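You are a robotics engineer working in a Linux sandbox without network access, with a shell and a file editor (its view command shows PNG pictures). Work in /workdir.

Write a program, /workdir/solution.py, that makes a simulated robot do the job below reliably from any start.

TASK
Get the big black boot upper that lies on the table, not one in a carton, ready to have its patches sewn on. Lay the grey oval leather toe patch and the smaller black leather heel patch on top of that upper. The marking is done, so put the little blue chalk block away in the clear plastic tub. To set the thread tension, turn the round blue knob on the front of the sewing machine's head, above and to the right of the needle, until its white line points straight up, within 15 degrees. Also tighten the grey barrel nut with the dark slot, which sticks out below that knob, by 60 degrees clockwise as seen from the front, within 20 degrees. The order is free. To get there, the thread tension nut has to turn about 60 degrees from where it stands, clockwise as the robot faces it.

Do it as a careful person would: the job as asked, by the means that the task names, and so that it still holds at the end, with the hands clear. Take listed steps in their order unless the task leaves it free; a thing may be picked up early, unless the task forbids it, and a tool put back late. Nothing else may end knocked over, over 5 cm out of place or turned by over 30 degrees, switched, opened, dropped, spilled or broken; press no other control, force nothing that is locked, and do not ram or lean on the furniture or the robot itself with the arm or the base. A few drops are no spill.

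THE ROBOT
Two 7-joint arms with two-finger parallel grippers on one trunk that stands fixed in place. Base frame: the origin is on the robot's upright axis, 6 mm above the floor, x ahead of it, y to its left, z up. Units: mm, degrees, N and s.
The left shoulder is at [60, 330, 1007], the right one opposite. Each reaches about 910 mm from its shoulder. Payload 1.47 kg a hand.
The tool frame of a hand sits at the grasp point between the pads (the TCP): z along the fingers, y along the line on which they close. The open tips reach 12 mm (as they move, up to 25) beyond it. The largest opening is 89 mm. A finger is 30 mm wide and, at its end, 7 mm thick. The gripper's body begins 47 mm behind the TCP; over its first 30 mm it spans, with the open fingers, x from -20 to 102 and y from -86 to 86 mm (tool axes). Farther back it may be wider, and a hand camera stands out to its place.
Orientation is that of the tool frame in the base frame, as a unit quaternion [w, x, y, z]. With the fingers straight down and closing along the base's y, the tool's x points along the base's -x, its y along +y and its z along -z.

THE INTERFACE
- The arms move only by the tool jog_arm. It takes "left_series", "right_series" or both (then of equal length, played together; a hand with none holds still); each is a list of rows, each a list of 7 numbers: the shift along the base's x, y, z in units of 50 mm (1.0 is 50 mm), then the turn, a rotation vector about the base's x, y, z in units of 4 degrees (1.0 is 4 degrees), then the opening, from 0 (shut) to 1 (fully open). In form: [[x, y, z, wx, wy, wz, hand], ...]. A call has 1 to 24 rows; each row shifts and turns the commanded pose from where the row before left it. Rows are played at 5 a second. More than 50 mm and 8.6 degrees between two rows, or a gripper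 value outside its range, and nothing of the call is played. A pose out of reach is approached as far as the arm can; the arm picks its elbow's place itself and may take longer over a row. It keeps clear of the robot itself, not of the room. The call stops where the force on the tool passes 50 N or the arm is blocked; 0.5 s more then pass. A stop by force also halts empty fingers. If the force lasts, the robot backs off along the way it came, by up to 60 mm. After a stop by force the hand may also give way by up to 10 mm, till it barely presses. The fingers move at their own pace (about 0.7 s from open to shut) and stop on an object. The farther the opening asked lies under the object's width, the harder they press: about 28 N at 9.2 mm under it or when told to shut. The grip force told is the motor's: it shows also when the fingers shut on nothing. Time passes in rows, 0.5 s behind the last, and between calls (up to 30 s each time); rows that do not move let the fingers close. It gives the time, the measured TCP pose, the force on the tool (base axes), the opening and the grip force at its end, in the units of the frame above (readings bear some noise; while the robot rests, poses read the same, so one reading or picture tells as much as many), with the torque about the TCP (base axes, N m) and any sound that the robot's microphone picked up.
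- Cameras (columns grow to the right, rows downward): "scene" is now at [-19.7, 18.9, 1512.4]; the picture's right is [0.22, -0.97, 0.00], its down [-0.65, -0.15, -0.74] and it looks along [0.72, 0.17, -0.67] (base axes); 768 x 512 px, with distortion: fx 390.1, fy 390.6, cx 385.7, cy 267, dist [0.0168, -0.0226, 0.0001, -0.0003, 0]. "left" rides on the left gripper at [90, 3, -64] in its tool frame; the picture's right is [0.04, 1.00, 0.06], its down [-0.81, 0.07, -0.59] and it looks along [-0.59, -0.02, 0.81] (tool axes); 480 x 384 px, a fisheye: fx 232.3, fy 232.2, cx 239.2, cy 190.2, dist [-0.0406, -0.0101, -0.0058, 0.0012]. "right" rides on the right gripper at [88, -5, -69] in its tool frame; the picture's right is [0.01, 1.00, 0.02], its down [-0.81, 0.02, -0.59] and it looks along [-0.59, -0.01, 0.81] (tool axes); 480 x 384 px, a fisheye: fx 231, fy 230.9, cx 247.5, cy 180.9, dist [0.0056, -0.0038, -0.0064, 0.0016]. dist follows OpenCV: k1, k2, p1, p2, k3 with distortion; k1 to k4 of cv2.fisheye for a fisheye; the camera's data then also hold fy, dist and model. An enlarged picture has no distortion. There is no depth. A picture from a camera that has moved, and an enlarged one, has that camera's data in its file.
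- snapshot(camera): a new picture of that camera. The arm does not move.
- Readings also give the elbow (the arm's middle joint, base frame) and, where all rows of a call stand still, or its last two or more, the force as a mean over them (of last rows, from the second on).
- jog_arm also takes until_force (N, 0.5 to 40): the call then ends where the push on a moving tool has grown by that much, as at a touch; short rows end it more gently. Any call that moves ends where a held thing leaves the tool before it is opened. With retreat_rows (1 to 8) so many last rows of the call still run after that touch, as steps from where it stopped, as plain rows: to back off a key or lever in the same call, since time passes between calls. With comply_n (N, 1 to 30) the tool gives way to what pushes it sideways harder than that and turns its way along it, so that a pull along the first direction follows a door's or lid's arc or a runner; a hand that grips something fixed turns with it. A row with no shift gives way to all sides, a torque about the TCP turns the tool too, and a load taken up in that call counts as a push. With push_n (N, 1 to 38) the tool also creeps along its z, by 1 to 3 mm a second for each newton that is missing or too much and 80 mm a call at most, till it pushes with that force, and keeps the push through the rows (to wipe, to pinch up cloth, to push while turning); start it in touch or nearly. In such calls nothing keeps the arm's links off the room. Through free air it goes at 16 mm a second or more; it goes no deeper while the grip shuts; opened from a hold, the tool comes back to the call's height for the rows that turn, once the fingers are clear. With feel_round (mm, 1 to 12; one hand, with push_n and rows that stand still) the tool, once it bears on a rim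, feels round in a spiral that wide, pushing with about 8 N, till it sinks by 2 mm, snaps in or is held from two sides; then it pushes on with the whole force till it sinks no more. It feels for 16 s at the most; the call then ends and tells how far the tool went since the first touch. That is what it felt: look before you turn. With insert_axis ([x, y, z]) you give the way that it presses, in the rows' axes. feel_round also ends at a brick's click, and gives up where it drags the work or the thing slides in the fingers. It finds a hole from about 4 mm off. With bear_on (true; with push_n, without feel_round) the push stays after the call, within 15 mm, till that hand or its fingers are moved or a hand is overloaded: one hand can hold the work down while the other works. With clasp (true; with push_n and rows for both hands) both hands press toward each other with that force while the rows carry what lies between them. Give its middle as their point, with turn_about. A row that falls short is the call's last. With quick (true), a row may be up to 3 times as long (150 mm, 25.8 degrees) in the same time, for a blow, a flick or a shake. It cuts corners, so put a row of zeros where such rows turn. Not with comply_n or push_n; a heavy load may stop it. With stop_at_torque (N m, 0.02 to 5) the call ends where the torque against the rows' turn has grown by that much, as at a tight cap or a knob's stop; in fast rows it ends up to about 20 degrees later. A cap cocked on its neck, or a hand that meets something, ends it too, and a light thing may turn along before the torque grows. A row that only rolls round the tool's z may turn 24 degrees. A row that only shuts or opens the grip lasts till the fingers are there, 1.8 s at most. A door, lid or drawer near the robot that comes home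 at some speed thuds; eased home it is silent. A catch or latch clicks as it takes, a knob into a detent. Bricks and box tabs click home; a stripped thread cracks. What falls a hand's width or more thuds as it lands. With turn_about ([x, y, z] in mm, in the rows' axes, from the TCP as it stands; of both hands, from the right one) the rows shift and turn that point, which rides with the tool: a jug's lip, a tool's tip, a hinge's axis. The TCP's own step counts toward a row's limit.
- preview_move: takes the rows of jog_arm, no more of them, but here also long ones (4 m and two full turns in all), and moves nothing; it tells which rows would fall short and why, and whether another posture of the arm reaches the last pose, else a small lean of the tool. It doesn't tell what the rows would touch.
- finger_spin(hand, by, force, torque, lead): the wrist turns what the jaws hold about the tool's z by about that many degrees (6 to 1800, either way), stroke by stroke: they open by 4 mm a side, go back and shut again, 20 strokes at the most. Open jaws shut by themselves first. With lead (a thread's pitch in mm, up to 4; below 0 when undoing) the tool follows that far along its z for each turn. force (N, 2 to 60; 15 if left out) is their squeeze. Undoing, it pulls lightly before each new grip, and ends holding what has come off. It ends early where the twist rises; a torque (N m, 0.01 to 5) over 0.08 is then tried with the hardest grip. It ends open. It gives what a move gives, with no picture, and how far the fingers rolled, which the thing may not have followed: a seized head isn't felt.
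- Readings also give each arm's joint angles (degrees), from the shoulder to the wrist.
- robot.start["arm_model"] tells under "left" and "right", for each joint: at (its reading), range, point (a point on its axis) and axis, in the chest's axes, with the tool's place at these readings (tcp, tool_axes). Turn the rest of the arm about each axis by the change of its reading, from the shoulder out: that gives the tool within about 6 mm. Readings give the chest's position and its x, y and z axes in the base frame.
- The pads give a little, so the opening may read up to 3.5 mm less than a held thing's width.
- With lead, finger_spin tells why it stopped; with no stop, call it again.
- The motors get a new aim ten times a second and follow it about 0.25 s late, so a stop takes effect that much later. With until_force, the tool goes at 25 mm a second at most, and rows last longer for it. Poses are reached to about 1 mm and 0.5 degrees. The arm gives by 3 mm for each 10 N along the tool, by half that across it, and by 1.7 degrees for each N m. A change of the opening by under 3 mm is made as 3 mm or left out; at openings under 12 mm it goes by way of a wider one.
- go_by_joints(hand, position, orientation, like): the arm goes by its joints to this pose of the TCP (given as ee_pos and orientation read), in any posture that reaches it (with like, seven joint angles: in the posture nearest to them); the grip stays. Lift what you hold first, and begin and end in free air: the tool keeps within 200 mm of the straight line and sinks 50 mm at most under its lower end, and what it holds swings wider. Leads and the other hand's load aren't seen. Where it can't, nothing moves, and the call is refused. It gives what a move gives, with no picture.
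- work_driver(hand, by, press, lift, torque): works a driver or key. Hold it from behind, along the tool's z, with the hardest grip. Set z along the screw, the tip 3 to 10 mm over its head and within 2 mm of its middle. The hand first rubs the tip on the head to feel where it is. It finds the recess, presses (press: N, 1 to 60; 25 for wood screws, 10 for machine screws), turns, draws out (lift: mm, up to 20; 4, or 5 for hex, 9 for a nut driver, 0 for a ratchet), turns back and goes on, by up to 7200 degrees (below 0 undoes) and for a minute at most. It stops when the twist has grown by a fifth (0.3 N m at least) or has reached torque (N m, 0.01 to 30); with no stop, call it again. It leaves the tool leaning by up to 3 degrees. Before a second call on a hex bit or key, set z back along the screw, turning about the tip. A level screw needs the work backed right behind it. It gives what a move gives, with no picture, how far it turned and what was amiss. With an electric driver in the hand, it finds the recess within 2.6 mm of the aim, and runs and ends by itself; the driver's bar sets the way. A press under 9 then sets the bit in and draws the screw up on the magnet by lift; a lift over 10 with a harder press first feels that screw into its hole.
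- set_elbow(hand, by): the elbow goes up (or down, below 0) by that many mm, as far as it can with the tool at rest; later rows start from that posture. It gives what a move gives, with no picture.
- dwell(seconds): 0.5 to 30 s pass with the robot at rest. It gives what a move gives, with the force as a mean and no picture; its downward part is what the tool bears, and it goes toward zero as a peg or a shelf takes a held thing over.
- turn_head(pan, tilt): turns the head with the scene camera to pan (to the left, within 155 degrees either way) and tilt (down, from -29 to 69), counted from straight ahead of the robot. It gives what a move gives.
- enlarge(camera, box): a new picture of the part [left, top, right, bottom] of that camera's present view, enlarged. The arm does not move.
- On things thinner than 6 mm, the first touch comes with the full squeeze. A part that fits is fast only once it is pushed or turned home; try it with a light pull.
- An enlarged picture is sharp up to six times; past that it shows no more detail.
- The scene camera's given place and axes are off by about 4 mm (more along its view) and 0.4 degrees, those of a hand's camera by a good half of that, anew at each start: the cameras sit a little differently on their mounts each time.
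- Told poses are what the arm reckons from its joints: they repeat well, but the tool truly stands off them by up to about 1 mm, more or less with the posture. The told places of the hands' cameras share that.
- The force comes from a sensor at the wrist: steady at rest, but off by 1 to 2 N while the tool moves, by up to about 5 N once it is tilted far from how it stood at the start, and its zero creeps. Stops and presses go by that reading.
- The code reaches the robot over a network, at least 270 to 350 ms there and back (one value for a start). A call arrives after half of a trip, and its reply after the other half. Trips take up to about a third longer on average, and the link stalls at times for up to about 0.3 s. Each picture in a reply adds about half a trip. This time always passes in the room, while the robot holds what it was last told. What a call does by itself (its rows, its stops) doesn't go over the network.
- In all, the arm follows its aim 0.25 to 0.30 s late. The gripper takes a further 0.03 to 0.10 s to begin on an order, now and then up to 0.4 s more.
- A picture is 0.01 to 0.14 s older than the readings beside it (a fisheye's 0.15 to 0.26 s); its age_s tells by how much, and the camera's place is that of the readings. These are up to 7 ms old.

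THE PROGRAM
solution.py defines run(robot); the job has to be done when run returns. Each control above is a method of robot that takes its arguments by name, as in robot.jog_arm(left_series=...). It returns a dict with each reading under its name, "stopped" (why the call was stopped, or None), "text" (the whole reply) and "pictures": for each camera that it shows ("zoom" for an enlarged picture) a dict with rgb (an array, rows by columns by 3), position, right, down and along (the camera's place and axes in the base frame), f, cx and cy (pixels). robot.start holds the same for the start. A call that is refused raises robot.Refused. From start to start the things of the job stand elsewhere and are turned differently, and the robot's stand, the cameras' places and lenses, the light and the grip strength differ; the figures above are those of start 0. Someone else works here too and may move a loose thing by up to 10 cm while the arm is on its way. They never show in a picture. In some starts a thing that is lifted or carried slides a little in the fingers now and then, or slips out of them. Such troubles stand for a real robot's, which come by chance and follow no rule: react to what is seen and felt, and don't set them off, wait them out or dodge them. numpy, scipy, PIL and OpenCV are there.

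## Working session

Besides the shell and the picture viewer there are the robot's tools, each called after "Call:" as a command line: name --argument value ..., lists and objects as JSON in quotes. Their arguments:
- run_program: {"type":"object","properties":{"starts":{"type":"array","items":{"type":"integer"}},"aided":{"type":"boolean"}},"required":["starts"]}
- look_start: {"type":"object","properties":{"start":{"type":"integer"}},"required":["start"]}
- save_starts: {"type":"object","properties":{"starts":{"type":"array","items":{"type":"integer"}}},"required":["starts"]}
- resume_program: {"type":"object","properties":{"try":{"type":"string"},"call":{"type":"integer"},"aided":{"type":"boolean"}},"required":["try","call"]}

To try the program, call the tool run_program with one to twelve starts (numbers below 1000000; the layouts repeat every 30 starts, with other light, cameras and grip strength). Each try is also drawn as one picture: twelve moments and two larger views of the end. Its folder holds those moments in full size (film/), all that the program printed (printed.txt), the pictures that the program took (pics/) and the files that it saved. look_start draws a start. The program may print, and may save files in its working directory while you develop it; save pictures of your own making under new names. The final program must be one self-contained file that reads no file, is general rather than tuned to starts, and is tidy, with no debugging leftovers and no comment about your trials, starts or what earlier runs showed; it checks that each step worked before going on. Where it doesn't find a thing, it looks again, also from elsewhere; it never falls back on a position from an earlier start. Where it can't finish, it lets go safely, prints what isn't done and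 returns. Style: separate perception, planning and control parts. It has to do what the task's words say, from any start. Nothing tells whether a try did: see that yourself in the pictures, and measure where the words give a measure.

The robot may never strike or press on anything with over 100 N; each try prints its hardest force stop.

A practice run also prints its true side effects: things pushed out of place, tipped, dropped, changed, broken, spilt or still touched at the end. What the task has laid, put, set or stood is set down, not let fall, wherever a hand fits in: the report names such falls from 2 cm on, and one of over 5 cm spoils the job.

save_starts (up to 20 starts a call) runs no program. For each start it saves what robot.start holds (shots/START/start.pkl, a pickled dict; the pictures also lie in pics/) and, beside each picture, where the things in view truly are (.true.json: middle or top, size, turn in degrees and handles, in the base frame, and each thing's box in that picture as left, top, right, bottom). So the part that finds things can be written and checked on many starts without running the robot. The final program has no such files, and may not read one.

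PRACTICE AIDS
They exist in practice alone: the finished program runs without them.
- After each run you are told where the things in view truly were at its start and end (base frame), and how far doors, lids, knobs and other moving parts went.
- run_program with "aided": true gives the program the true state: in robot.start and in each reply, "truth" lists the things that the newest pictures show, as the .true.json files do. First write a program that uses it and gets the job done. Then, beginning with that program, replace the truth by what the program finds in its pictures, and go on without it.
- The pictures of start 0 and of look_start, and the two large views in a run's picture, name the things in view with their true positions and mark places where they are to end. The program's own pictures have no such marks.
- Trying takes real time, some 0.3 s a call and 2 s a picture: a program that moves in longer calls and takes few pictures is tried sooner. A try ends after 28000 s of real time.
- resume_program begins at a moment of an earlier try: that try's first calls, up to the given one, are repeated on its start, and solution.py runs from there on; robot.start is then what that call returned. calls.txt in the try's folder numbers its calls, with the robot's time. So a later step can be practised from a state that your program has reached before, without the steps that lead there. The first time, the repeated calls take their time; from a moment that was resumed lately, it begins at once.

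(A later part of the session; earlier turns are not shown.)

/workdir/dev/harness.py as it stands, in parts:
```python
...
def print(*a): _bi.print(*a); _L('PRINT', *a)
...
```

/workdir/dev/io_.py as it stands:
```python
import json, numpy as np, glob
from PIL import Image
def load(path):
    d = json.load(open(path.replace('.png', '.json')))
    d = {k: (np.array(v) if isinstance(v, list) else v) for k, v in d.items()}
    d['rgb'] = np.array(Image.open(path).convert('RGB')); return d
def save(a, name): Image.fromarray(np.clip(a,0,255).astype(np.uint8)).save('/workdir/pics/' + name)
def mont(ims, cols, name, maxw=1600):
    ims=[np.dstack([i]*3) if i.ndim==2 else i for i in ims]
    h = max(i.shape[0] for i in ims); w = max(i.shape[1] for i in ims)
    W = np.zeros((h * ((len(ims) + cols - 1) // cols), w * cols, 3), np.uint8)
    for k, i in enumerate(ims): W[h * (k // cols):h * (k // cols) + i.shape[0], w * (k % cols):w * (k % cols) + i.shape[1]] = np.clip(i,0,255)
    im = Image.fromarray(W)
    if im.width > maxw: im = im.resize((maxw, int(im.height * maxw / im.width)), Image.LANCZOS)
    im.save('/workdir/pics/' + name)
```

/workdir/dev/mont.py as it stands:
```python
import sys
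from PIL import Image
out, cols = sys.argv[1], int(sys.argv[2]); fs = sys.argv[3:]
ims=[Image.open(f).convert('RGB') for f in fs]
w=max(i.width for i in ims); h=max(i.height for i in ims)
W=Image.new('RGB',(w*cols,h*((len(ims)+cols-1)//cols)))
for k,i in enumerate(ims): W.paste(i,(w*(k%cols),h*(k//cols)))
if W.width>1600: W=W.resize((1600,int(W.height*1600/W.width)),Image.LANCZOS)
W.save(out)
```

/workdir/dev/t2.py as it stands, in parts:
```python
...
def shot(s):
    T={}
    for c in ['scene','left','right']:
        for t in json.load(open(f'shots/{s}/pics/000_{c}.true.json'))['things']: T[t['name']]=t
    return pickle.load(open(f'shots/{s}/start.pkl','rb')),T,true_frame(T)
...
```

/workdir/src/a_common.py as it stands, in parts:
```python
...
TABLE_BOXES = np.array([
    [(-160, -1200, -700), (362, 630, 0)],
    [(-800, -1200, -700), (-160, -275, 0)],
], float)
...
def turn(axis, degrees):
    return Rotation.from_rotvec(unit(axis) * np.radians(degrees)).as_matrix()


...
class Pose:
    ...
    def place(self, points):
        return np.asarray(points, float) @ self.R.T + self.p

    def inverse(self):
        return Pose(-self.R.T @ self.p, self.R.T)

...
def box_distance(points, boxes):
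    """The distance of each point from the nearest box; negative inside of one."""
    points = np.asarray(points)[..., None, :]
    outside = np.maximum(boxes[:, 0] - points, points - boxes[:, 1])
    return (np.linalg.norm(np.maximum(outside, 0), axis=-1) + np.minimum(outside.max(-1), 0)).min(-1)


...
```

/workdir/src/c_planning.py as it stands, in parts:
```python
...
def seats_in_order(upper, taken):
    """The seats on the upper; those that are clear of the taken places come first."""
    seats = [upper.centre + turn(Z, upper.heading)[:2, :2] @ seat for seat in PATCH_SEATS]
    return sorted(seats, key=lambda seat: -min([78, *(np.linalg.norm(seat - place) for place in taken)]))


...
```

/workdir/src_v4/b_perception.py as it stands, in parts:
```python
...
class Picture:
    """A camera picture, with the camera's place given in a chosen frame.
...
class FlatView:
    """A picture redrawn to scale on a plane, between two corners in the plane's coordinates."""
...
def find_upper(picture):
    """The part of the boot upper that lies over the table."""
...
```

```bash
cd /workdir && grep -n -E "share_in_place|find_loose|find_upper|plan_patch|TROUBLE|TRUE .*patch" runs/031_start65/log.txt | head -40 | cut -c1-260; echo; grep -n -B22 -A40 "RETRY" runs/031_start66/log.txt | cut -c1-230
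```

```text
18:     TRUE grey toe patch [-111.3 -215.6   -1.8] {'lies_open': 1.0} [[-141, -261, -2], [-75, -256, -2], [-92, -172, -2], [-137, -175, -2]]
20:     TRUE black heel patch [-109.1  -66.    -1.8] {'lies_open': 1.0} [[-140, -109, -2], [-81, -110, -2], [-87, -23, -2], [-131, -23, -2]]
178:  > find_upper Sheet([ 37.8 220.5] h13 a99022) (0.2s) 
182:  > find_loose_leather [Sheet([-151.   567.3] h90 a2132)] (0.4s) 
186:  > plan_patch [[  9.5 227.2], Plan(left q[ -42.   14.   25.  112.   -7.   55. -153.] Pose([-151.   567.3  135. ] z[ 0.  0. -1.] x[-0.71 -0.7   0.  ]) .. Pose([ -2.6 224.4  61.5] z[ 0.49  0.11 -0.87] x[-0.84 -0.2  -0.5 ]))] (12.5s) 
191:  > find_loose_leather [] (0.4s) 
193:  ! sight_patch TROUBLE the patch is no longer where it was
194:  ! stand_over TROUBLE the patch is no longer where it was
195:  ! lay TROUBLE the patch is no longer where it was
196:  ! attempt TROUBLE the patch is no longer where it was
203:  > find_upper Sheet([ 38.3 220.2] h13 a99256) (0.2s) 
208:  > find_loose_leather [Sheet([-151.  568.] h90 a2097)] (0.4s) 
212:  > plan_patch [[ 10. 227.], Plan(left q[ -19.   13.    0.  112.    0.   55. -159.] Pose([-151.  568.  135.] z[ 0.  0. -1.] x[-0.71 -0.7   0.  ]) .. Pose([ -2.1 224.2  61.5] z[ 0.49  0.11 -0.87] x[-0.84 -0.19 -0.5 ]))] (11.7s) 
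217:  > find_loose_leather [] (0.4s) 
219:  ! sight_patch TROUBLE the patch is no longer where it was
220:  ! stand_over TROUBLE the patch is no longer where it was
221:  ! lay TROUBLE the patch is no longer where it was
222:  ! attempt TROUBLE the patch is no longer where it was
229:  > find_upper Sheet([ 38.2 220.6] h13 a99084) (0.2s) 
234:  > find_loose_leather [Sheet([-151.2  568.6] h90 a2072)] (0.4s) 
238:  > plan_patch [[  9.9 227.4], Plan(left q[-19.  13.   0. 112.   0.  55. -48.] Pose([-151.2  568.6  135. ] z[ 0.  0. -1.] x[ 0.91 -0.41  0.  ]) .. Pose([ -2.2 224.7  61.5] z[ 0.49  0.11 -0.87] x[-0.84 -0.19 -0.5 ]))] (11.9s) 
243:  > find_loose_leather [Sheet([-151.6  586.5] h90 a1368)] (0.4s) 
247:  > plan_patch [[  9.9 227.4], Plan(left q[-21.  14.   0. 110.   0.  56. -50.] Pose([-151.6  586.5  135. ] z[ 0.  0. -1.] x[ 0.91 -0.41  0.  ]) .. Pose([ -2.2 224.7  61.5] z[ 0.49  0.11 -0.87] x[-0.84 -0.19 -0.5 ]))] (10.4s) 
250:  > find_loose_leather [Sheet([-151.7  592.4] h90 a1143)] (0.4s) 
257:  > share_in_place 1.00 (0.1s) 
263:  > share_in_place 1.00 (0.1s) 
264:  ! lay TROUBLE the patch stayed on the table
265:  ! attempt TROUBLE the patch stayed on the table
273:  > find_upper Sheet([ 38.3 220.5] h13 a99284) (0.2s) 
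278:  > find_loose_leather [Sheet([-151.   568.2] h90 a2123)] (0.4s) 
282:  > plan_patch [[ 10.1 227.3], Plan(left q[-42.  14.  25. 112.  -7.  56. -42.] Pose([-151.   568.2  135. ] z[ 0.  0. -1.] x[ 0.91 -0.41  0.  ]) .. Pose([ -2.1 224.5  61.5] z[ 0.49  0.11 -0.87] x[-0.84 -0.19 -0.5 ]))] (11.9s) 
287:  > find_loose_leather [Sheet([-151.6  587. ] h89 a1333)] (0.4s) 
291:  > plan_patch [[ 10.1 227.3], Plan(left q[-41.  15.  22. 110.  -7.  56. -45.] Pose([-151.6  587.   135. ] z[ 0.  0. -1.] x[ 0.91 -0.42  0.  ]) .. Pose([ -2.1 224.5  61.5] z[ 0.49  0.11 -0.87] x[-0.84 -0.19 -0.5 ]))] (10.6s) 
294:  > find_loose_leather [Sheet([-151.7  593.9] h89 a1115)] (0.4s) 
301:  > share_in_place 1.00 (0.1s) 
306:  > share_in_place 1.00 (0.1s) 
307:  ! lay TROUBLE the patch stayed on the table
308:  ! attempt TROUBLE the patch stayed on the table
316:  > find_upper Sheet([ 38.2 220.5] h13 a99196) (0.2s) 
321:  > find_loose_leather [Sheet([-151.   567.6] h90 a2136)] (0.4s) 

117-  > route [[-23.6  33.9   0.   82.8  -0.   63.2  52.4]] (0.0s) 
118-73 t=130 go_ l [ -8.7 561.7 135.1] F [0.1, -0.1, 0.2] w 88.8 q [-23  34  -1  83   1  63  52]  
119-74 t=131 jog l [ -8.7 561.7 135.2] F [0.0, -0.2, 0.2] w 88.8 q [-23  34  -1  83   1  63  52]  
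120-75 snapshot {'camera': 'left'}
121-  > find_tub None (0.9s) {'tub': 0.76}
122-76 t=135 jog l [ -8.6 561.5 135.3] F [0.1, -0.4, 0.2] w 41.2 q [-23  34  -1  83   0  63  52]  
123-77 t=138 jog l [ -8.7 561.5  83.4] F [0.0, -0.2, 0.0] w 41.2 q [-23  37  -1  86   1  57  52] {'until_force': 4.0} 
124-78 snapshot {'camera': 'left'}
125-79 enlarge {'camera': 'left', 'box': [139, 121, 304, 271]}
126-  > find_chalk Chalk([ -5.9 564.5  13.9] h72 [27.9 16.8 27.9]) (0.2s) 
127-  > sight_chalk Chalk([ -5.9 564.5  13.9] h72 [27.9 16.8 27.9]) (0.2s) 
128-80 t=143 jog l [ -5.8 565.1  38.7] F [0.0, -0.3, 0.2] w 41.2 q [-23  42  -1  86   1  52  51] {'until_force': 4.0} 
129-81 t=144 jog l [ -5.8 565.1  38.9] F [0.1, -0.3, 0.3] w 17.5 q [-23  42  -1  86   1  52  51]  
130-     TRUE blue chalk holder [ -6.2 564.9  15.2] {'yaw': -104.0, 'tilt': 0} 
131-  > take [left, Chalk([-0.5  0.  25. ] h1 [27.9 16.8 27.9])] (1.3s) 
132-82 t=147 jog l [ -5.7 565.6 134.7] F [0.1, -0.3, -0.2] w 17.5 q [-22  35  -2  81   1  64  51]  
133-     TRUE blue chalk holder [ -6.2 564.9 110.2] {'yaw': -104.0, 'tilt': 0} 
134-  > plan_chalk_release [[Pose([167.5 464.9 135.3] z[ 0.34  0.05 -0.94] x[0.93 0.14 0.34])], [Pose([167.5 464.9 135.3] z[ 0.34  0.05 -0.94] x[0.93 0.14 0.34]), Pose([167.5 464.9 113.3] z[ 0.34  0.05 -0.94] x[0.93 0.14 0.34]), P
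135-83 t=149 jog l [ 81.3 515.  135. ] F [-0.5, -0.4, -0.2] w 0.0 q [-19  42   3  73  -5  55  30]  heard: thud | stopped in row 6 (left hand): the held thing left the tool; the commanded pose is now the measured one
136-     TRUE blue chalk holder [ 74.4 465.4   9.2] {'yaw': 87.0, 'tilt': 90} 
137-  ! carry_to_tub TROUBLE it slipped out of the fingers
138-  ! attempt TROUBLE it slipped out of the fingers
139:PRINT RETRY putting the chalk into the tub it slipped out of the fingers
140-  > plan_overview Plan(left q[-23. -13.   0. 126.  22.  32. -34.] Pose([-80. 500. 330.] z[ 0.62  0.   -0.79] x[0.79 0.   0.62]) .. Pose([-80. 500. 330.] z[ 0.62  0.   -0.79] x[0.79 0.   0.62])) (0.1s) 
141-  > route [[-22.7 -12.8   0.  126.1  22.   32.1 -34. ]] (0.0s) 
142-84 t=151 go_ l [-80.4 499.9 330.2] F [-0.1, -0.8, 0.4] w 0.0 q [-21 -13  -1 126  22  32 -34]  
143-85 t=153 jog l [-79.2 500.  330.4] F [-0.1, -0.8, 0.5] w 88.8 q [-21 -13  -1 126  21  32 -33]  
144-86 snapshot {'camera': 'left'}
145-  > find_chalk Chalk([ 77.8 463.3   7.9] h-5 [26.3 26.3 15.9]) (0.3s) 
146-87 snapshot {'camera': 'left'}
147-88 enlarge {'camera': 'left', 'box': [209, 116, 289, 196]}
148-  > find_chalk Chalk([ 75.9 462.3   8.5] h-6 [28.3 28.3 17. ]) (0.2s) 
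149-  > sight_chalk Chalk([ 75.9 462.3   8.5] h-6 [28.3 28.3 17. ]) (0.2s) 
150-  > find_tub Tub([175.3 466.9] 1.000) (1.0s) {'tub': 0.95}
151-89 snapshot {'camera': 'left'}
152-90 enlarge {'camera': 'left', 'box': [204, 69, 285, 149]}
153-  > find_tub Tub([173.6 465.9] 1.007) (0.5s) {'tub': 0.88}
154-  > sight_tub Tub([173.6 465.9] 1.007) (1.5s) 
155-  > survey Chalk([ 75.9 462.3   8.5] h-6 [28.3 28.3 17. ]) (2.1s) 
156-  > plan_chalk_grip Plan(left q[-13.  48.   0.  59.  -0.  73. -15.] Pose([ 75.9 462.3 135. ] z[ 0.  0. -1.] x[ 0.99 -0.1   0.  ]) .. Pose([ 75.9 462.3  33.4] z[ 0.  0. -1.] x[ 0.99 -0.1   0.  ])) (0.1s) 
157-  > route [[-13.3  48.5   0.   58.6  -0.   72.9 -15.5]] (0.0s) 
158-91 t=160 go_ l [ 26.7 478.9 260.5] F [0.1, -0.5, 0.2] w 88.8 q [-19  18   1  92  10  52 -24]  
159-92 t=162 go_ l [ 75.2 462.5 135.5] F [0.2, -0.3, 0.4] w 88.8 q [-13  48  -1  59   1  73 -16]  
160-93 t=164 jog l [ 76.4 461.6 134.3] F [0.1, -0.2, 0.0] w 88.8 q [-12  49  -2  58   1  74 -16]  
161-94 snapshot {'camera': 'left'}
162-  > find_tub Tub([172.7 465.2] 0.999) (0.9s) {'tub': 0.87}
163-95 t=167 jog l [ 76.4 461.8 134.4] F [0.0, 0.0, 0.1] w 52.1 q [-12  49  -2  58   1  74 -15]  
164-96 t=171 jog l [ 76.1 462.2  77.8] F [0.0, -0.3, 0.0] w 52.1 q [-13  51  -1  64   1  65 -16] {'until_force': 4.0} 
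165-97 snapshot {'camera': 'left'}
166-98 enlarge {'camera': 'left', 'box': [143, 134, 296, 273]}
167-  > find_chalk Chalk([ 78.8 460.1  13.8] h91 [27.5 16.6 27.5]) (0.2s) 
168-  > sight_chalk Chalk([ 78.8 460.1  13.8] h91 [27.5 16.6 27.5]) (0.2s) 
169-99 t=175 jog l [ 79.4 459.7  33.7] F [0.2, -0.2, 0.2] w 52.1 q [-12  56  -1  63   1  62 -16] {'until_force': 4.0} 
170-100 t=177 jog l [ 79.5 459.7  34. ] F [0.2, -0.3, 0.2] w 29.0 q [-12  55  -1  63   1  62 -16]  
171-     TRUE blue chalk holder [ 74.1 460.5   9.2] {'yaw': 88.0, 'tilt': 90} 
172-  > take [left, Chalk([-0.5 -0.3 20.2] h-98 [27.5 16.6 27.5])] (1.2s) 
173-101 t=179 jog l [ 79.4 459.7 134.9] F [0.1, -0.2, -0.1] w 29.0 q [-12  50  -2  56   1  74 -16]  
174-     TRUE blue chalk holder [ 74.1 460.5 110.2] {'yaw': 88.0, 'tilt': 90} 
175-  > plan_chalk_release [[Pose([171.3 465.2 129.2] z[ 0.34  0.05 -0.94] x[0.93 0.14 0.34])], [Pose([171.3 465.2 129.2] z[ 0.34  0.05 -0.94] x[0.93 0.14 0.34]), Pose([171.3 465.2 107.2] z[ 0.34  0.05 -0.94] x[0.93 0.14 0.34]), P
176-102 t=182 jog l [170.9 464.6 128.5] F [0.0, -0.4, 0.0] w 29.0 q [-10  55  -4  56   4  49  -1]  
177-     TRUE blue chalk holder [174.7 465.9 103.2] {'yaw': 102.0, 'tilt': 111} 
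178-103 snapshot {'camera': 'left'}
179-  > find_tub Tub([176.5 465.5] 0.999) (0.7s) {'tub': 0.98}
```

```bash
cd /workdir && sed -n 8,24p runs/031_start65/log.txt | cut -c1-220; sed -n 172,186p runs/031_start65/log.txt | cut -c1-200; ls runs/031_start65/pics | grep png | head -70 | tr '\n' ' '; cat dev/t10.py
```

```text
  > clear_the_view None (0.0s) 
8 turn_head {'pan': -1.7, 'tilt': 42}
9 snapshot {'camera': 'scene'}
  > find_bench Pose([663.5 -93.2 768.9] z[0. 0. 1.] x[ 1.   -0.08  0.  ]) (0.1s) 
10 enlarge {'camera': 'scene', 'box': [387, 148, 592, 321]}
  > find_bench Pose([662.9 -93.8 768.8] z[0. 0. 1.] x[ 1.   -0.08  0.  ]) (0.1s) 
  > attempt None (0.3s) 
  > plan_turning Plan(left q[  52.    8.    0.  112. -115.   54.   83.] Pose([-96.9  -0.  368. ] z[ 1.  0. -0.] x[ 0.   -0.71  0.71]) .. Pose([-96.9  -0.  368. ] z[ 1.  0. -0.] x[ 0.   -1.    0.09])) (1.0s) 
  > route [[ 61.7  -6.6   4.4 126.5 -73.1  55.4  87.9], [  51.8    8.2    0.   112.  -114.9   54.1   83.4]] (0.0s) 
11 t=23 go_ l [-224.8  703.1  272.6] F [0.3, -0.1, 0.2] w 89.0 q [-21  12   3  96 -36  83  14]  
     TRUE grey toe patch [-111.3 -215.6   -1.8] {'lies_open': 1.0} [[-141, -261, -2], [-75, -256, -2], [-92, -172, -2], [-137, -175, -2]]
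     TRUE boot upper at the machine [ 15.4 224.7  15.2] {'lies_open': 0.93} 
     TRUE black heel patch [-109.1  -66.    -1.8] {'lies_open': 1.0} [[-140, -109, -2], [-81, -110, -2], [-87, -23, -2], [-131, -23, -2]]
     TRUE blue chalk holder [-89.8 490.3  11.2] {'yaw': -37.0, 'tilt': 0} 
     TRUE clear tub [-20.4 577.   34.2] {'yaw': 117.0, 'tilt': 0} 
     TRUE blue pre-tension knob [-16.9  11.5 365.2] {'now': -70.0} 
     TRUE thread tension nut [-14.5  57.9 294.2] {'now': 0.0} 
  > attempt None (7.9s) 
  > plan_overview Plan(left q[ -1. -32.   0. 141.   6.  33. -10.] Pose([-180.  400.  330.] z[ 0.62  0.   -0.79] x[0.79 0.   0.62]) .. Pose([-180.  400.  330.] z[ 0.62  0.   -0.79] x[0.79 0.   0.62])) 
  > route [[ -1.1 -32.1   0.  141.1   6.3  33.3  -9.7]] (0.0s) 
99 t=170 go_ l [-180.1  400.1  330.5] F [-1.1, -0.2, 0.6] w 89.0 q [ -1 -32   0 141   6  34 -10]  
100 t=171 jog l [-179.8  400.4  330.5] F [-1.1, -0.2, 0.6] w 89.0 q [ -1 -32   0 141   6  34 -10]  
101 snapshot {'camera': 'left'}
  > find_upper Sheet([ 37.8 220.5] h13 a99022) (0.2s) 
102 snapshot {'camera': 'left'}
103 enlarge {'camera': 'left', 'box': [273, 76, 407, 205]}
  > inspect_upper pic (0.3s) 
  > find_loose_leather [Sheet([-151.   567.3] h90 a2132)] (0.4s) 
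  > loose_in [Sheet([-151.   567.3] h90 a2132)] (0.4s) 
  > survey [Sheet([-151.   567.3] h90 a2132)] (0.7s) 
  > plan_transfer Plan(left q[ -42.   14.   25.  112.   -7.   55. -153.] Pose([-151.   567.3  135. ] z[ 0.  0. -1.] x[-0.71 -0.7   0.  ]) .. Pose([ -2.6 224.4  61.5] z[ 0.49  0.11 -0.87] x[-0.84 -0.2 
  > plan_patch [[  9.5 227.2], Plan(left q[ -42.   14.   25.  112.   -7.   55. -153.] Pose([-151.   567.3  135. ] z[ 0.  0. -1.] x[-0.71 -0.7   0.  ]) .. Pose([ -2.6 224.4  61.5] z[ 0.49  0.11 -0.87] 
000_left.png 000_right.png 000_scene.png 011_scene.png 012_zoom.png 022_left.png 023_zoom.png 026_left.png 027_zoom.png 041_left.png 043_zoom.png 045_left.png 046_zoom.png 051_left.png 052_zoom.png 055_left.png 056_zoom.png 070_left.png 072_zoom.png 074_left.png 075_zoom.png 084_left.png 085_left.png 086_zoom.png 088_left.png 089_zoom.png 092_left.png 096_left.png 097_zoom.png 103_left.png 106_left.png 107_left.png 108_zoom.png 117_left.png 118_left.png 119_zoom.png 120_left.png 121_zoom.png 124_left.png 125_left.png 126_zoom.png 131_left.png 134_left.png 135_left.png 136_zoom.png 140_left.png 143_left.png 144_left.png 145_zoom.png 149_left.png 152_left.png 155_left.png 160_left.png 164_left.png 165_left.png 166_zoom.png 170_left.png 172_left.png 176_left.png 179_left.png 183_left.png 184_left.png 185_zoom.png 189_left.png 191_left.png 194_left.png 195_left.png 196_zoom.png 200_left.png 203_left.png import sys; args=sys.argv[1:]; exec(open('dev/t2.py').read().split("if __name__")[0])
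from PIL import Image
np.set_printoptions(precision=1)
def load(f):
    d=json.load(open(f[:-4]+'.json')); d['rgb']=np.array(Image.open(f).convert('RGB')); return d
if __name__=='__main__':
  for r in args:
    s=int(r.split('start')[1].strip('/'))%30
    d,T,F=shot(s)
    z=sorted(glob.glob(r+'/pics/*zoom.png'))[0]; sc=[f for f in sorted(glob.glob(r+'/pics/*scene.png')) if f<z][-1]
    out=[]
    for f in (sc,z):
        p=Picture(load(f),BASE); b=find_bench(p)
        if b is None: out.append(None); continue
        e=F.inverse()@b; 
        n=[len(blob_centres(p,c)) for c in ('yellow','blue','red')]
        miss=[min(np.linalg.norm(blob_centres(p,c)-p.pixels(b.place(pt)),axis=1))/p.focal[0]*800 if len(blob_centres(p,c)) else 99 for c,pt in LANDMARKS.values()]
        out.append('%s yaw %.1f %s %s'%(e.p,bearing(e.R[:,0]),n,np.array(miss)))
    print(r,*out,sep='  |  ')
```

```bash
cd /workdir && python3 dev/t10.py runs/031_start* runs/030_start70; python3 dev/mont.py /tmp/m.png 2 runs/031_start65/pics/011_scene.png runs/031_start65/pics/012_zoom.png runs/031_start65/pics/124_left.png runs/031_start65/pics/149_left.png; head -30 dev/t2.py
```

```text
runs/031_start61  |  [11.1 -5.1 -2.4] yaw 0.2 [5, 10, 4] [1.4 1.1 0.6 1.8 0.8 1.2]  |  [13.5 -6.5 -4.3] yaw -0.2 [2, 5, 3] [1.4 1.3 0.5 1.2 0.4 1.1]
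runs/031_start62  |  [  9.9   3.3 -10. ] yaw 0.3 [5, 10, 7] [1.7 0.6 1.5 1.1 0.8 1.4]  |  [ 10.2   2.4 -10.7] yaw -0.1 [2, 6, 3] [1.6 0.3 1.  0.8 0.3 1. ]
runs/031_start63  |  [11.7 -4.2  0.2] yaw -0.6 [6, 8, 4] [2.1 0.6 1.5 1.9 0.5 1.8]  |  [10.8 -4.7 -0.3] yaw -0.7 [2, 5, 3] [1.7 0.3 1.4 1.5 0.6 1.3]
runs/031_start65  |  [  5.4 -10.8   2.9] yaw 0.4 [3, 7, 3] [1.2 1.9 0.6 1.6 0.4 0.3]  |  [  4.9 -11.4   2.8] yaw 0.4 [2, 5, 2] [1.4 2.1 0.5 1.5 0.5 0.7]
runs/031_start66  |  [10.9 -5.1 -3.1] yaw -0.2 [2, 6, 3] [1.6 1.6 0.4 1.5 0.1 1.1]  |  [10.6 -5.5 -3.8] yaw -0.1 [2, 5, 3] [1.6 1.2 0.7 1.1 0.2 1.1]
runs/031_start67  |  [13.8  0.3  0.1] yaw -0.7 [2, 7, 3] [2.3 1.7 2.1 3.3 1.  2.2]  |  [15.4 -0.  -1.5] yaw -0.7 [2, 5, 2] [2.4 1.  1.9 2.6 0.9 2. ]
runs/031_start75  |  [ 6.3 -4.2 -2.3] yaw -0.5 [2, 5, 3] [2.1 0.5 1.8 1.7 1.1 1. ]  |  [ 3.6 -4.4 -1.1] yaw -0.5 [2, 5, 3] [2.2 0.6 1.4 1.6 0.5 1.4]
runs/030_start70  |  [ 7.3 -2.2 -4.4] yaw -0.3 [5, 10, 4] [2.7 0.2 0.9 2.2 0.6 0.9]  |  [ 9.1 -3.1 -6.6] yaw -0.5 [2, 6, 3] [2.7 0.5 1.2 1.8 0.3 0.9]
import sys,json,pickle,time,glob; sys.path.insert(0,'dev')
exec(''.join(open(f).read() for f in sorted(glob.glob('src/[a-e]_*.py'))))
np.set_printoptions(precision=0,suppress=True,linewidth=200)
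def true_frame(T):
    u=np.array(T['boot upper at the machine']['own_corners']); v=u[2]-u[1]
    yaw=np.degrees(np.arctan2(v[1],v[0])-np.arctan2(139,486)+0.01)
    return Pose(np.array(T['blue pre-tension knob']['pivot'])-368*Z,turn(Z,yaw))
def shot(s):
    T={}
    for c in ['scene','left','right']:
        for t in json.load(open(f'shots/{s}/pics/000_{c}.true.json'))['things']: T[t['name']]=t
    return pickle.load(open(f'shots/{s}/start.pkl','rb')),T,true_frame(T)
def desc(p): return '(h%.0f l%.0f)'%(bearing(p.R[:,0]),np.degrees(np.arccos(min(1,-p.R[2,2]))))
if __name__=='__main__':
  D=pickle.load(open('runs/009_start0/data.pkl','rb')); upper=find_upper(Picture(D['scene'],true_frame(D['truth'])))
  for s in map(int,sys.argv[1:]):
    d,T,F=shot(s); I=F.inverse(); P=Planner(d); P.bench=F; P.upper=upper
    rest={h:P.resting_posture(h,d['head pan, tilt'][0]) for h in HANDS}
    def show(n,f):
        t=time.time()
        try:
            p=f(); r=P.route(p.hand,rest[p.hand],p.posture); print(s,n,p.hand,p.posture,desc(p.poses[0]),desc(p.poses[-1]),len(r),'%.1fs'%(time.time()-t)); return p
        except Trouble as e: print(s,n,'TROUBLE',e,'%.1fs'%(time.time()-t))
    show('knob',lambda:P.plan_turning(KNOB_FACE,48,rest)); show('nut',lambda:P.plan_turning(NUT_FACE,48,rest))
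    seats=[upper.centre + turn(Z, upper.heading)[:2, :2] @ seat for seat in PATCH_SEATS]
    for n,y,seat in (('heel',-78,seats[0]),('toe',-230,seats[1])): show(n,lambda:P.plan_transfer(Sheet(None,np.array([-104.,y]),90,5000),seat,rest))
    show('over',lambda:P.plan_overview(np.array([80.,500]),rest))
    t=T['clear tub']; P.tub=Tub(I.place(t['centre'])[:2],t['size'][2]/77); t=T['blue chalk holder']; c=Chalk(I@Pose(np.array(t['centre']),turn(Z,t['yaw'])),np.array(t['size']))
    p=show('chalk',lambda:P.plan_chalk_grip(c,rest))
    if p:
```

View /tmp/m.png

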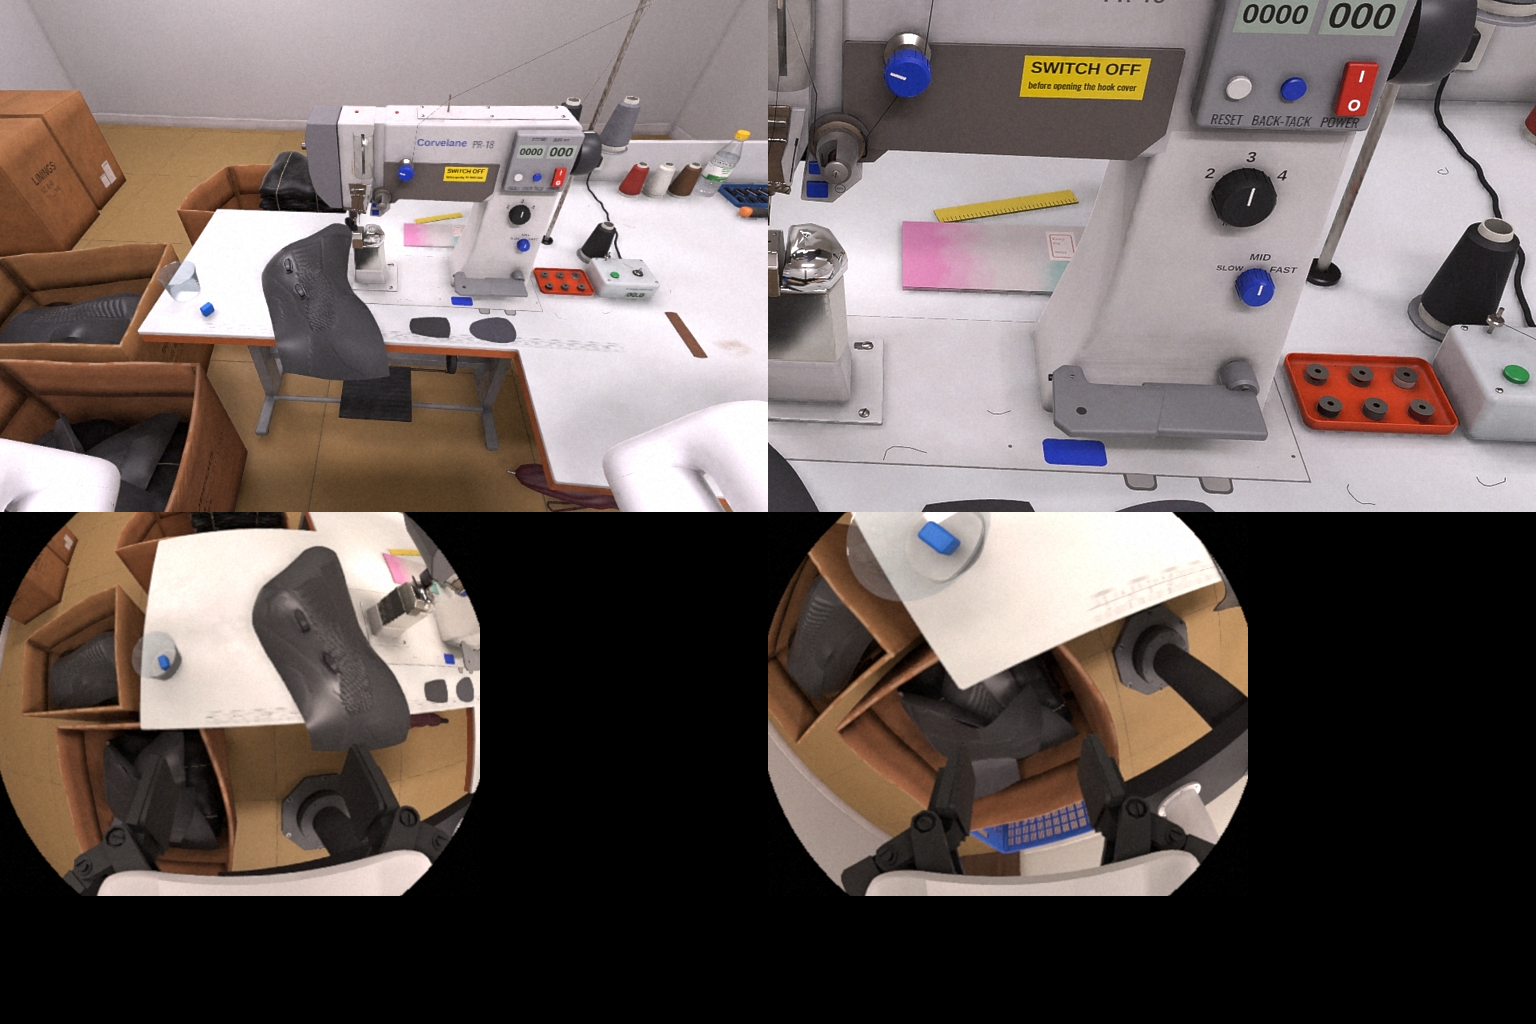

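```bash
cd /workdir && cat dev/t13.py | head -30; cat dev/t5.py | head -30
```

```text
import sys,re; sys.path.insert(0,'dev')
from t2 import *
from io_ import load,mont
def pairs(run):
    d,T,F=shot(int(run.split('start')[1])%30)
    seats=[];seat=None
    for l in open(run+'/log.txt'):
        m=re.search(r'> plan_patch \[\[([^\]]*)\]',l)
        if m: seat=np.array(m.group(1).split(),float)
        if '> find_height' in l: seats.append((seat,l.split()[2]))
    fs=[f for f in sorted(glob.glob(run+'/pics/*.json')) if 'left' in f or 'right' in f]
    E=[F.inverse().place(json.load(open(f))['position']) for f in fs]
    P=[(a,b) for a,b,e,g in zip(fs,fs[1:],E,E[1:]) if np.linalg.norm(g-e-(25,30,0))<6]
    for (a,b),(seat,h) in zip(P,seats): yield [Picture(load(f.replace('.json','.png')),F) for f in (a,b)],seat,h
def fh(pictures, spot):
    def agreement(height):
        views = [FlatView(picture, spot - 25, spot + 25, 0.5, height * Z) for picture in pictures]
        first, second = (np.tanh(view.grain() / 0.05) for view in views)
        shared, *own = (views[0].blurred(a * b, 4) for a, b in ((first, second), (first, first), (second, second)))
        return shared / np.sqrt(own[0] * own[1] + 1e-9)
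    agreements = np.array([agreement(height) for height in range(80)])
    sure = agreements.max(0) > 0.6
    H=agreements.argmax(0)
    ims.append(np.dstack([H*3*sure]*3))
    return np.median(H[sure]) if sure.any() else -1, sure.mean(), np.percentile(H[sure],[15,85]) if sure.any() else 0
ims=[]
for run in sys.argv[1:]:
    print(run[5:],end=': ')
    for pics,seat,h in pairs(run):
        print(h,find_height(pics,seat),DEBUG['height'],find_height(pics,seat+(0,-170)),DEBUG['height'],end=' | ')
import sys; sys.path.insert(0,'dev')
from t2 import *
from io_ import load
np.set_printoptions(precision=1,suppress=True,linewidth=200)
def campose(d): return Pose(np.array(d['position']),np.array([d['right'],d['down'],d['along']]).T)
for run in sys.argv[1:]:
    s=int(run.split('start')[1]); d,T,F=shot(s); I=F.inverse(); true=I.place(T['clear tub']['centre'])[:2]; print(run,true,T['clear tub']['size'])
    tool=Pose(np.array(d['left_ee_pos']),Rotation.from_quat(np.roll(d['left_orientation'],-1)).as_matrix()); tool_in_cam=campose(d['pictures']['left']).inverse()@tool
    for f in sorted(glob.glob(f'runs/{run}/pics/*.png'))[3:]:
        if s==10 and int(f.split('/')[-1][:3])>270: break
        data=load(f); pic=Picture(data,F); tag=f.split('/')[-1][:-4]
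        px=pic.pixels(KNOB_FACE)/pic.size
        if 'zoom' in f and np.abs(px-.5).max()<.2 and np.linalg.norm(pic.eye-KNOB_FACE)<250:
            r=read_knob(pic,KNOB_FACE); print(tag,'knob',r and (r[0],round(r[1])),end='; '); continue
        px=pic.pixels(at_height(true,30))/pic.size
        if np.abs(px-.5).max()>.47 or 'right' in f or np.linalg.norm(pic.eye[:2]-true)>450: continue
        if 'left' in f:
            sp=hand_spheres(89 if pic.eye[2]>300 else 18); pic=Picture(data,F,np.c_[(I@campose(data)@tool_in_cam).place(sp[:,:3]),sp[:,3]])
        t0=time.time(); t=find_tub(pic,true+(7,-9) if 'zoom' in f else None)
        print(tag,'z%d'%pic.eye[2],t and (t.centre-true,round(t.scale,2)),DEBUG.get('tub'),'%.1fs'%(time.time()-t0))
```

```bash
cd /workdir && cat dev/io_.py; cat > dev/t14.py <<'EOF'
import sys,re; sys.path.insert(0,'dev')
from t2 import *
from io_ import load,mont
np.set_printoptions(precision=1)
def overviews(run):
    d,T,F=shot(int(run.split('start')[1])%30)
    for f in sorted(glob.glob(run+'/pics/*.json')):
        if 'left' in f or 'right' in f:
            e=F.inverse().place(json.load(open(f))['position'])
            if 400<e[2]<470 and e[0]<-60 and 330<e[1]<450: yield f.replace('.json','.png'),F
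if __name__=='__main__':
  for run in sys.argv[1:]:
    for f,F in list(overviews(run))[:1]:
        v=FlatView(Picture(load(f),F),(-230,-300),(420,720),1.0)
        g=v.rgb.mean(-1); w=g>0.7*np.percentile(g,90)
        out=[]
        for y in (-200,-100,0,400,500,580):
            row=w[y+300]; i=130
            while i>0 and row[max(i-60,0):i].any() and not (not row[i-25:i].any() and i<110): i-=1
            out.append(i-230)
        col=w[:,230+100]; j=850
        while j<1019 and col[j:j+15].any(): j+=1
        print(run,out,j-300)
EOF
python3 dev/t14.py runs/020_* runs/028_* runs/03[01]_*
```

```text
import json, numpy as np, glob
from PIL import Image
def load(path):
    d = json.load(open(path.replace('.png', '.json')))
    d = {k: (np.array(v) if isinstance(v, list) else v) for k, v in d.items()}
    d['rgb'] = np.array(Image.open(path).convert('RGB')); return d
def save(a, name): Image.fromarray(np.clip(a,0,255).astype(np.uint8)).save('/workdir/pics/' + name)
def mont(ims, cols, name, maxw=1600):
    ims=[np.dstack([i]*3) if i.ndim==2 else i for i in ims]
    h = max(i.shape[0] for i in ims); w = max(i.shape[1] for i in ims)
    W = np.zeros((h * ((len(ims) + cols - 1) // cols), w * cols, 3), np.uint8)
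    for k, i in enumerate(ims): W[h * (k // cols):h * (k // cols) + i.shape[0], w * (k % cols):w * (k % cols) + i.shape[1]] = np.clip(i,0,255)
    im = Image.fromarray(W)
    if im.width > maxw: im = im.resize((maxw, int(im.height * maxw / im.width)), Image.LANCZOS)
    im.save('/workdir/pics/' + name)
runs/020_start11 [-158, -156, -156, -154, -153, -152] 628
runs/020_start12 [-151, -150, -149, -150, -149, -150] 633
runs/020_start13 [-147, -147, -146, -147, -148, -148] 630
runs/020_start14 [-152, -151, -151, -150, -150, -150] 627
runs/020_start16 [-159, -158, -156, -153, -152, -152] 627
runs/020_start17 [-152, -152, -151, -150, -150, -150] 631
runs/020_start18 [-158, -156, -156, -154, -154, -154] 630
runs/020_start19 [-149, -148, -148, -148, -147, -148] 629
runs/020_start8 [-153, -152, -152, -151, -150, -149] 626
runs/020_start9 [-157, -155, -154, -153, -152, -152] 630
runs/028_start30 [-151, -151, -150, -147, -146, -145] 629
runs/028_start32 [-157, -157, -155, -151, -151, -150] 629
runs/028_start34 [-151, -151, -150, -152, -151, -152] 630
runs/028_start40 [-149, -149, -149, -149, -149, -149] 632
runs/028_start41 [-148, -149, -149, -150, -150, -150] 633
runs/028_start44 [-154, -152, -151, -150, -150, -149] 627
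runs/028_start45 [-151, -150, -149, -150, -150, -150] 629
runs/028_start47 [-155, -155, -153, -151, -149, -150] 628
runs/030_start70 [-155, -154, -152, -151, -150, -150] 633
runs/031_start61 [-153, -152, -152, -153, -152, -152] 630
runs/031_start62 [-152, -152, -150, -149, -149, -149] 624
runs/031_start63 [-150, -150, -149, -151, -151, -150] 633
runs/031_start65 [-152, -152, -151, -148, -147, -147] 626
runs/031_start66 [-151, -150, -149, -149, -149, -148] 623
runs/031_start67 [-154, -154, -153, -152, -151, -151] 625
runs/031_start75 [-151, -150, -149, -151, -151, -151] 632
```

```bash
cd /workdir && cat > /tmp/t15.py <<'EOF'
import sys,re; sys.path.insert(0,'dev')
from t2 import *
import t2
from t14 import overviews
from io_ import load,mont
np.set_printoptions(precision=1)
ims=[]
for run in sys.argv[1:]:
    for f,F in list(overviews(run))[:1]:
        p=Picture(load(f),F)
        t2.TABLE_BOXES[0,0,0]=-160; a=find_upper(p)
        t2.TABLE_BOXES[0,0,0]=-150; b=find_upper(p)
        sa=np.array(seats_in_order(a,[]))
        print(run,a.centre,round(a.heading,1),b.centre,round(b.heading,1),((sa-b.centre)@turn(Z,b.heading)[:2,:2]).tolist().__repr__()[:0],((sa-b.centre)@turn(Z,b.heading)[:2,:2]).ravel())
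    sc=sorted(glob.glob(run+'/pics/*scene.png'))[1]
    v=FlatView(Picture(load(sc),F),(-500,-600),(420,720),2.0)
    im=v.rgb.copy(); m=box_distance(v.points,TABLE_BOXES)<=0; im[m^ndimage.binary_erosion(m)]=(255,0,0); ims.append(im.transpose(1,0,2)[::-1,::-1])
mont(ims[:4],2,'m.png')
EOF
python3 /tmp/t15.py runs/031_*
```

```text
runs/031_start61 [ 33.3 224.9] 14.3 [ 40.9 225.9] 14.7  [ -33.5   14.1  -67.5    3.4 -131.6   -6.1 -147.6   -8. ]
runs/031_start62 [ 31.5 224.6] 14.1 [ 36.9 226.3] 13.4  [ -31.8   12.3  -65.7    0.9 -129.5   -9.9 -145.5  -12. ]
runs/031_start63 [ 37.7 223.4] 13.8 [ 44.8 224.6] 14.0  [ -33.1   13.7  -67.1    2.8 -131.2   -7.  -147.2   -9. ]
runs/031_start65 [ 36.5 220.3] 13.3 [ 41.8 221.9] 12.6  [ -31.7   12.2  -65.6    0.7 -129.4  -10.1 -145.4  -12.3]
runs/031_start66 [ 33.7 221.6] 13.9 [ 42.6 222.3] 15.0  [ -34.5   15.2  -68.7    4.9 -132.9   -3.9 -149.    -5.6]
runs/031_start67 [ 29.7 226.8] 14.3 [ 36.9 227.9] 14.6  [ -33.2   13.9  -67.3    3.1 -131.3   -6.6 -147.3   -8.5]
runs/031_start75 [ 33.2 227.6] 14.5 [ 38.5 229.3] 13.8  [ -31.8   12.3  -65.6    0.8 -129.5  -10.  -145.5  -12.2]
```

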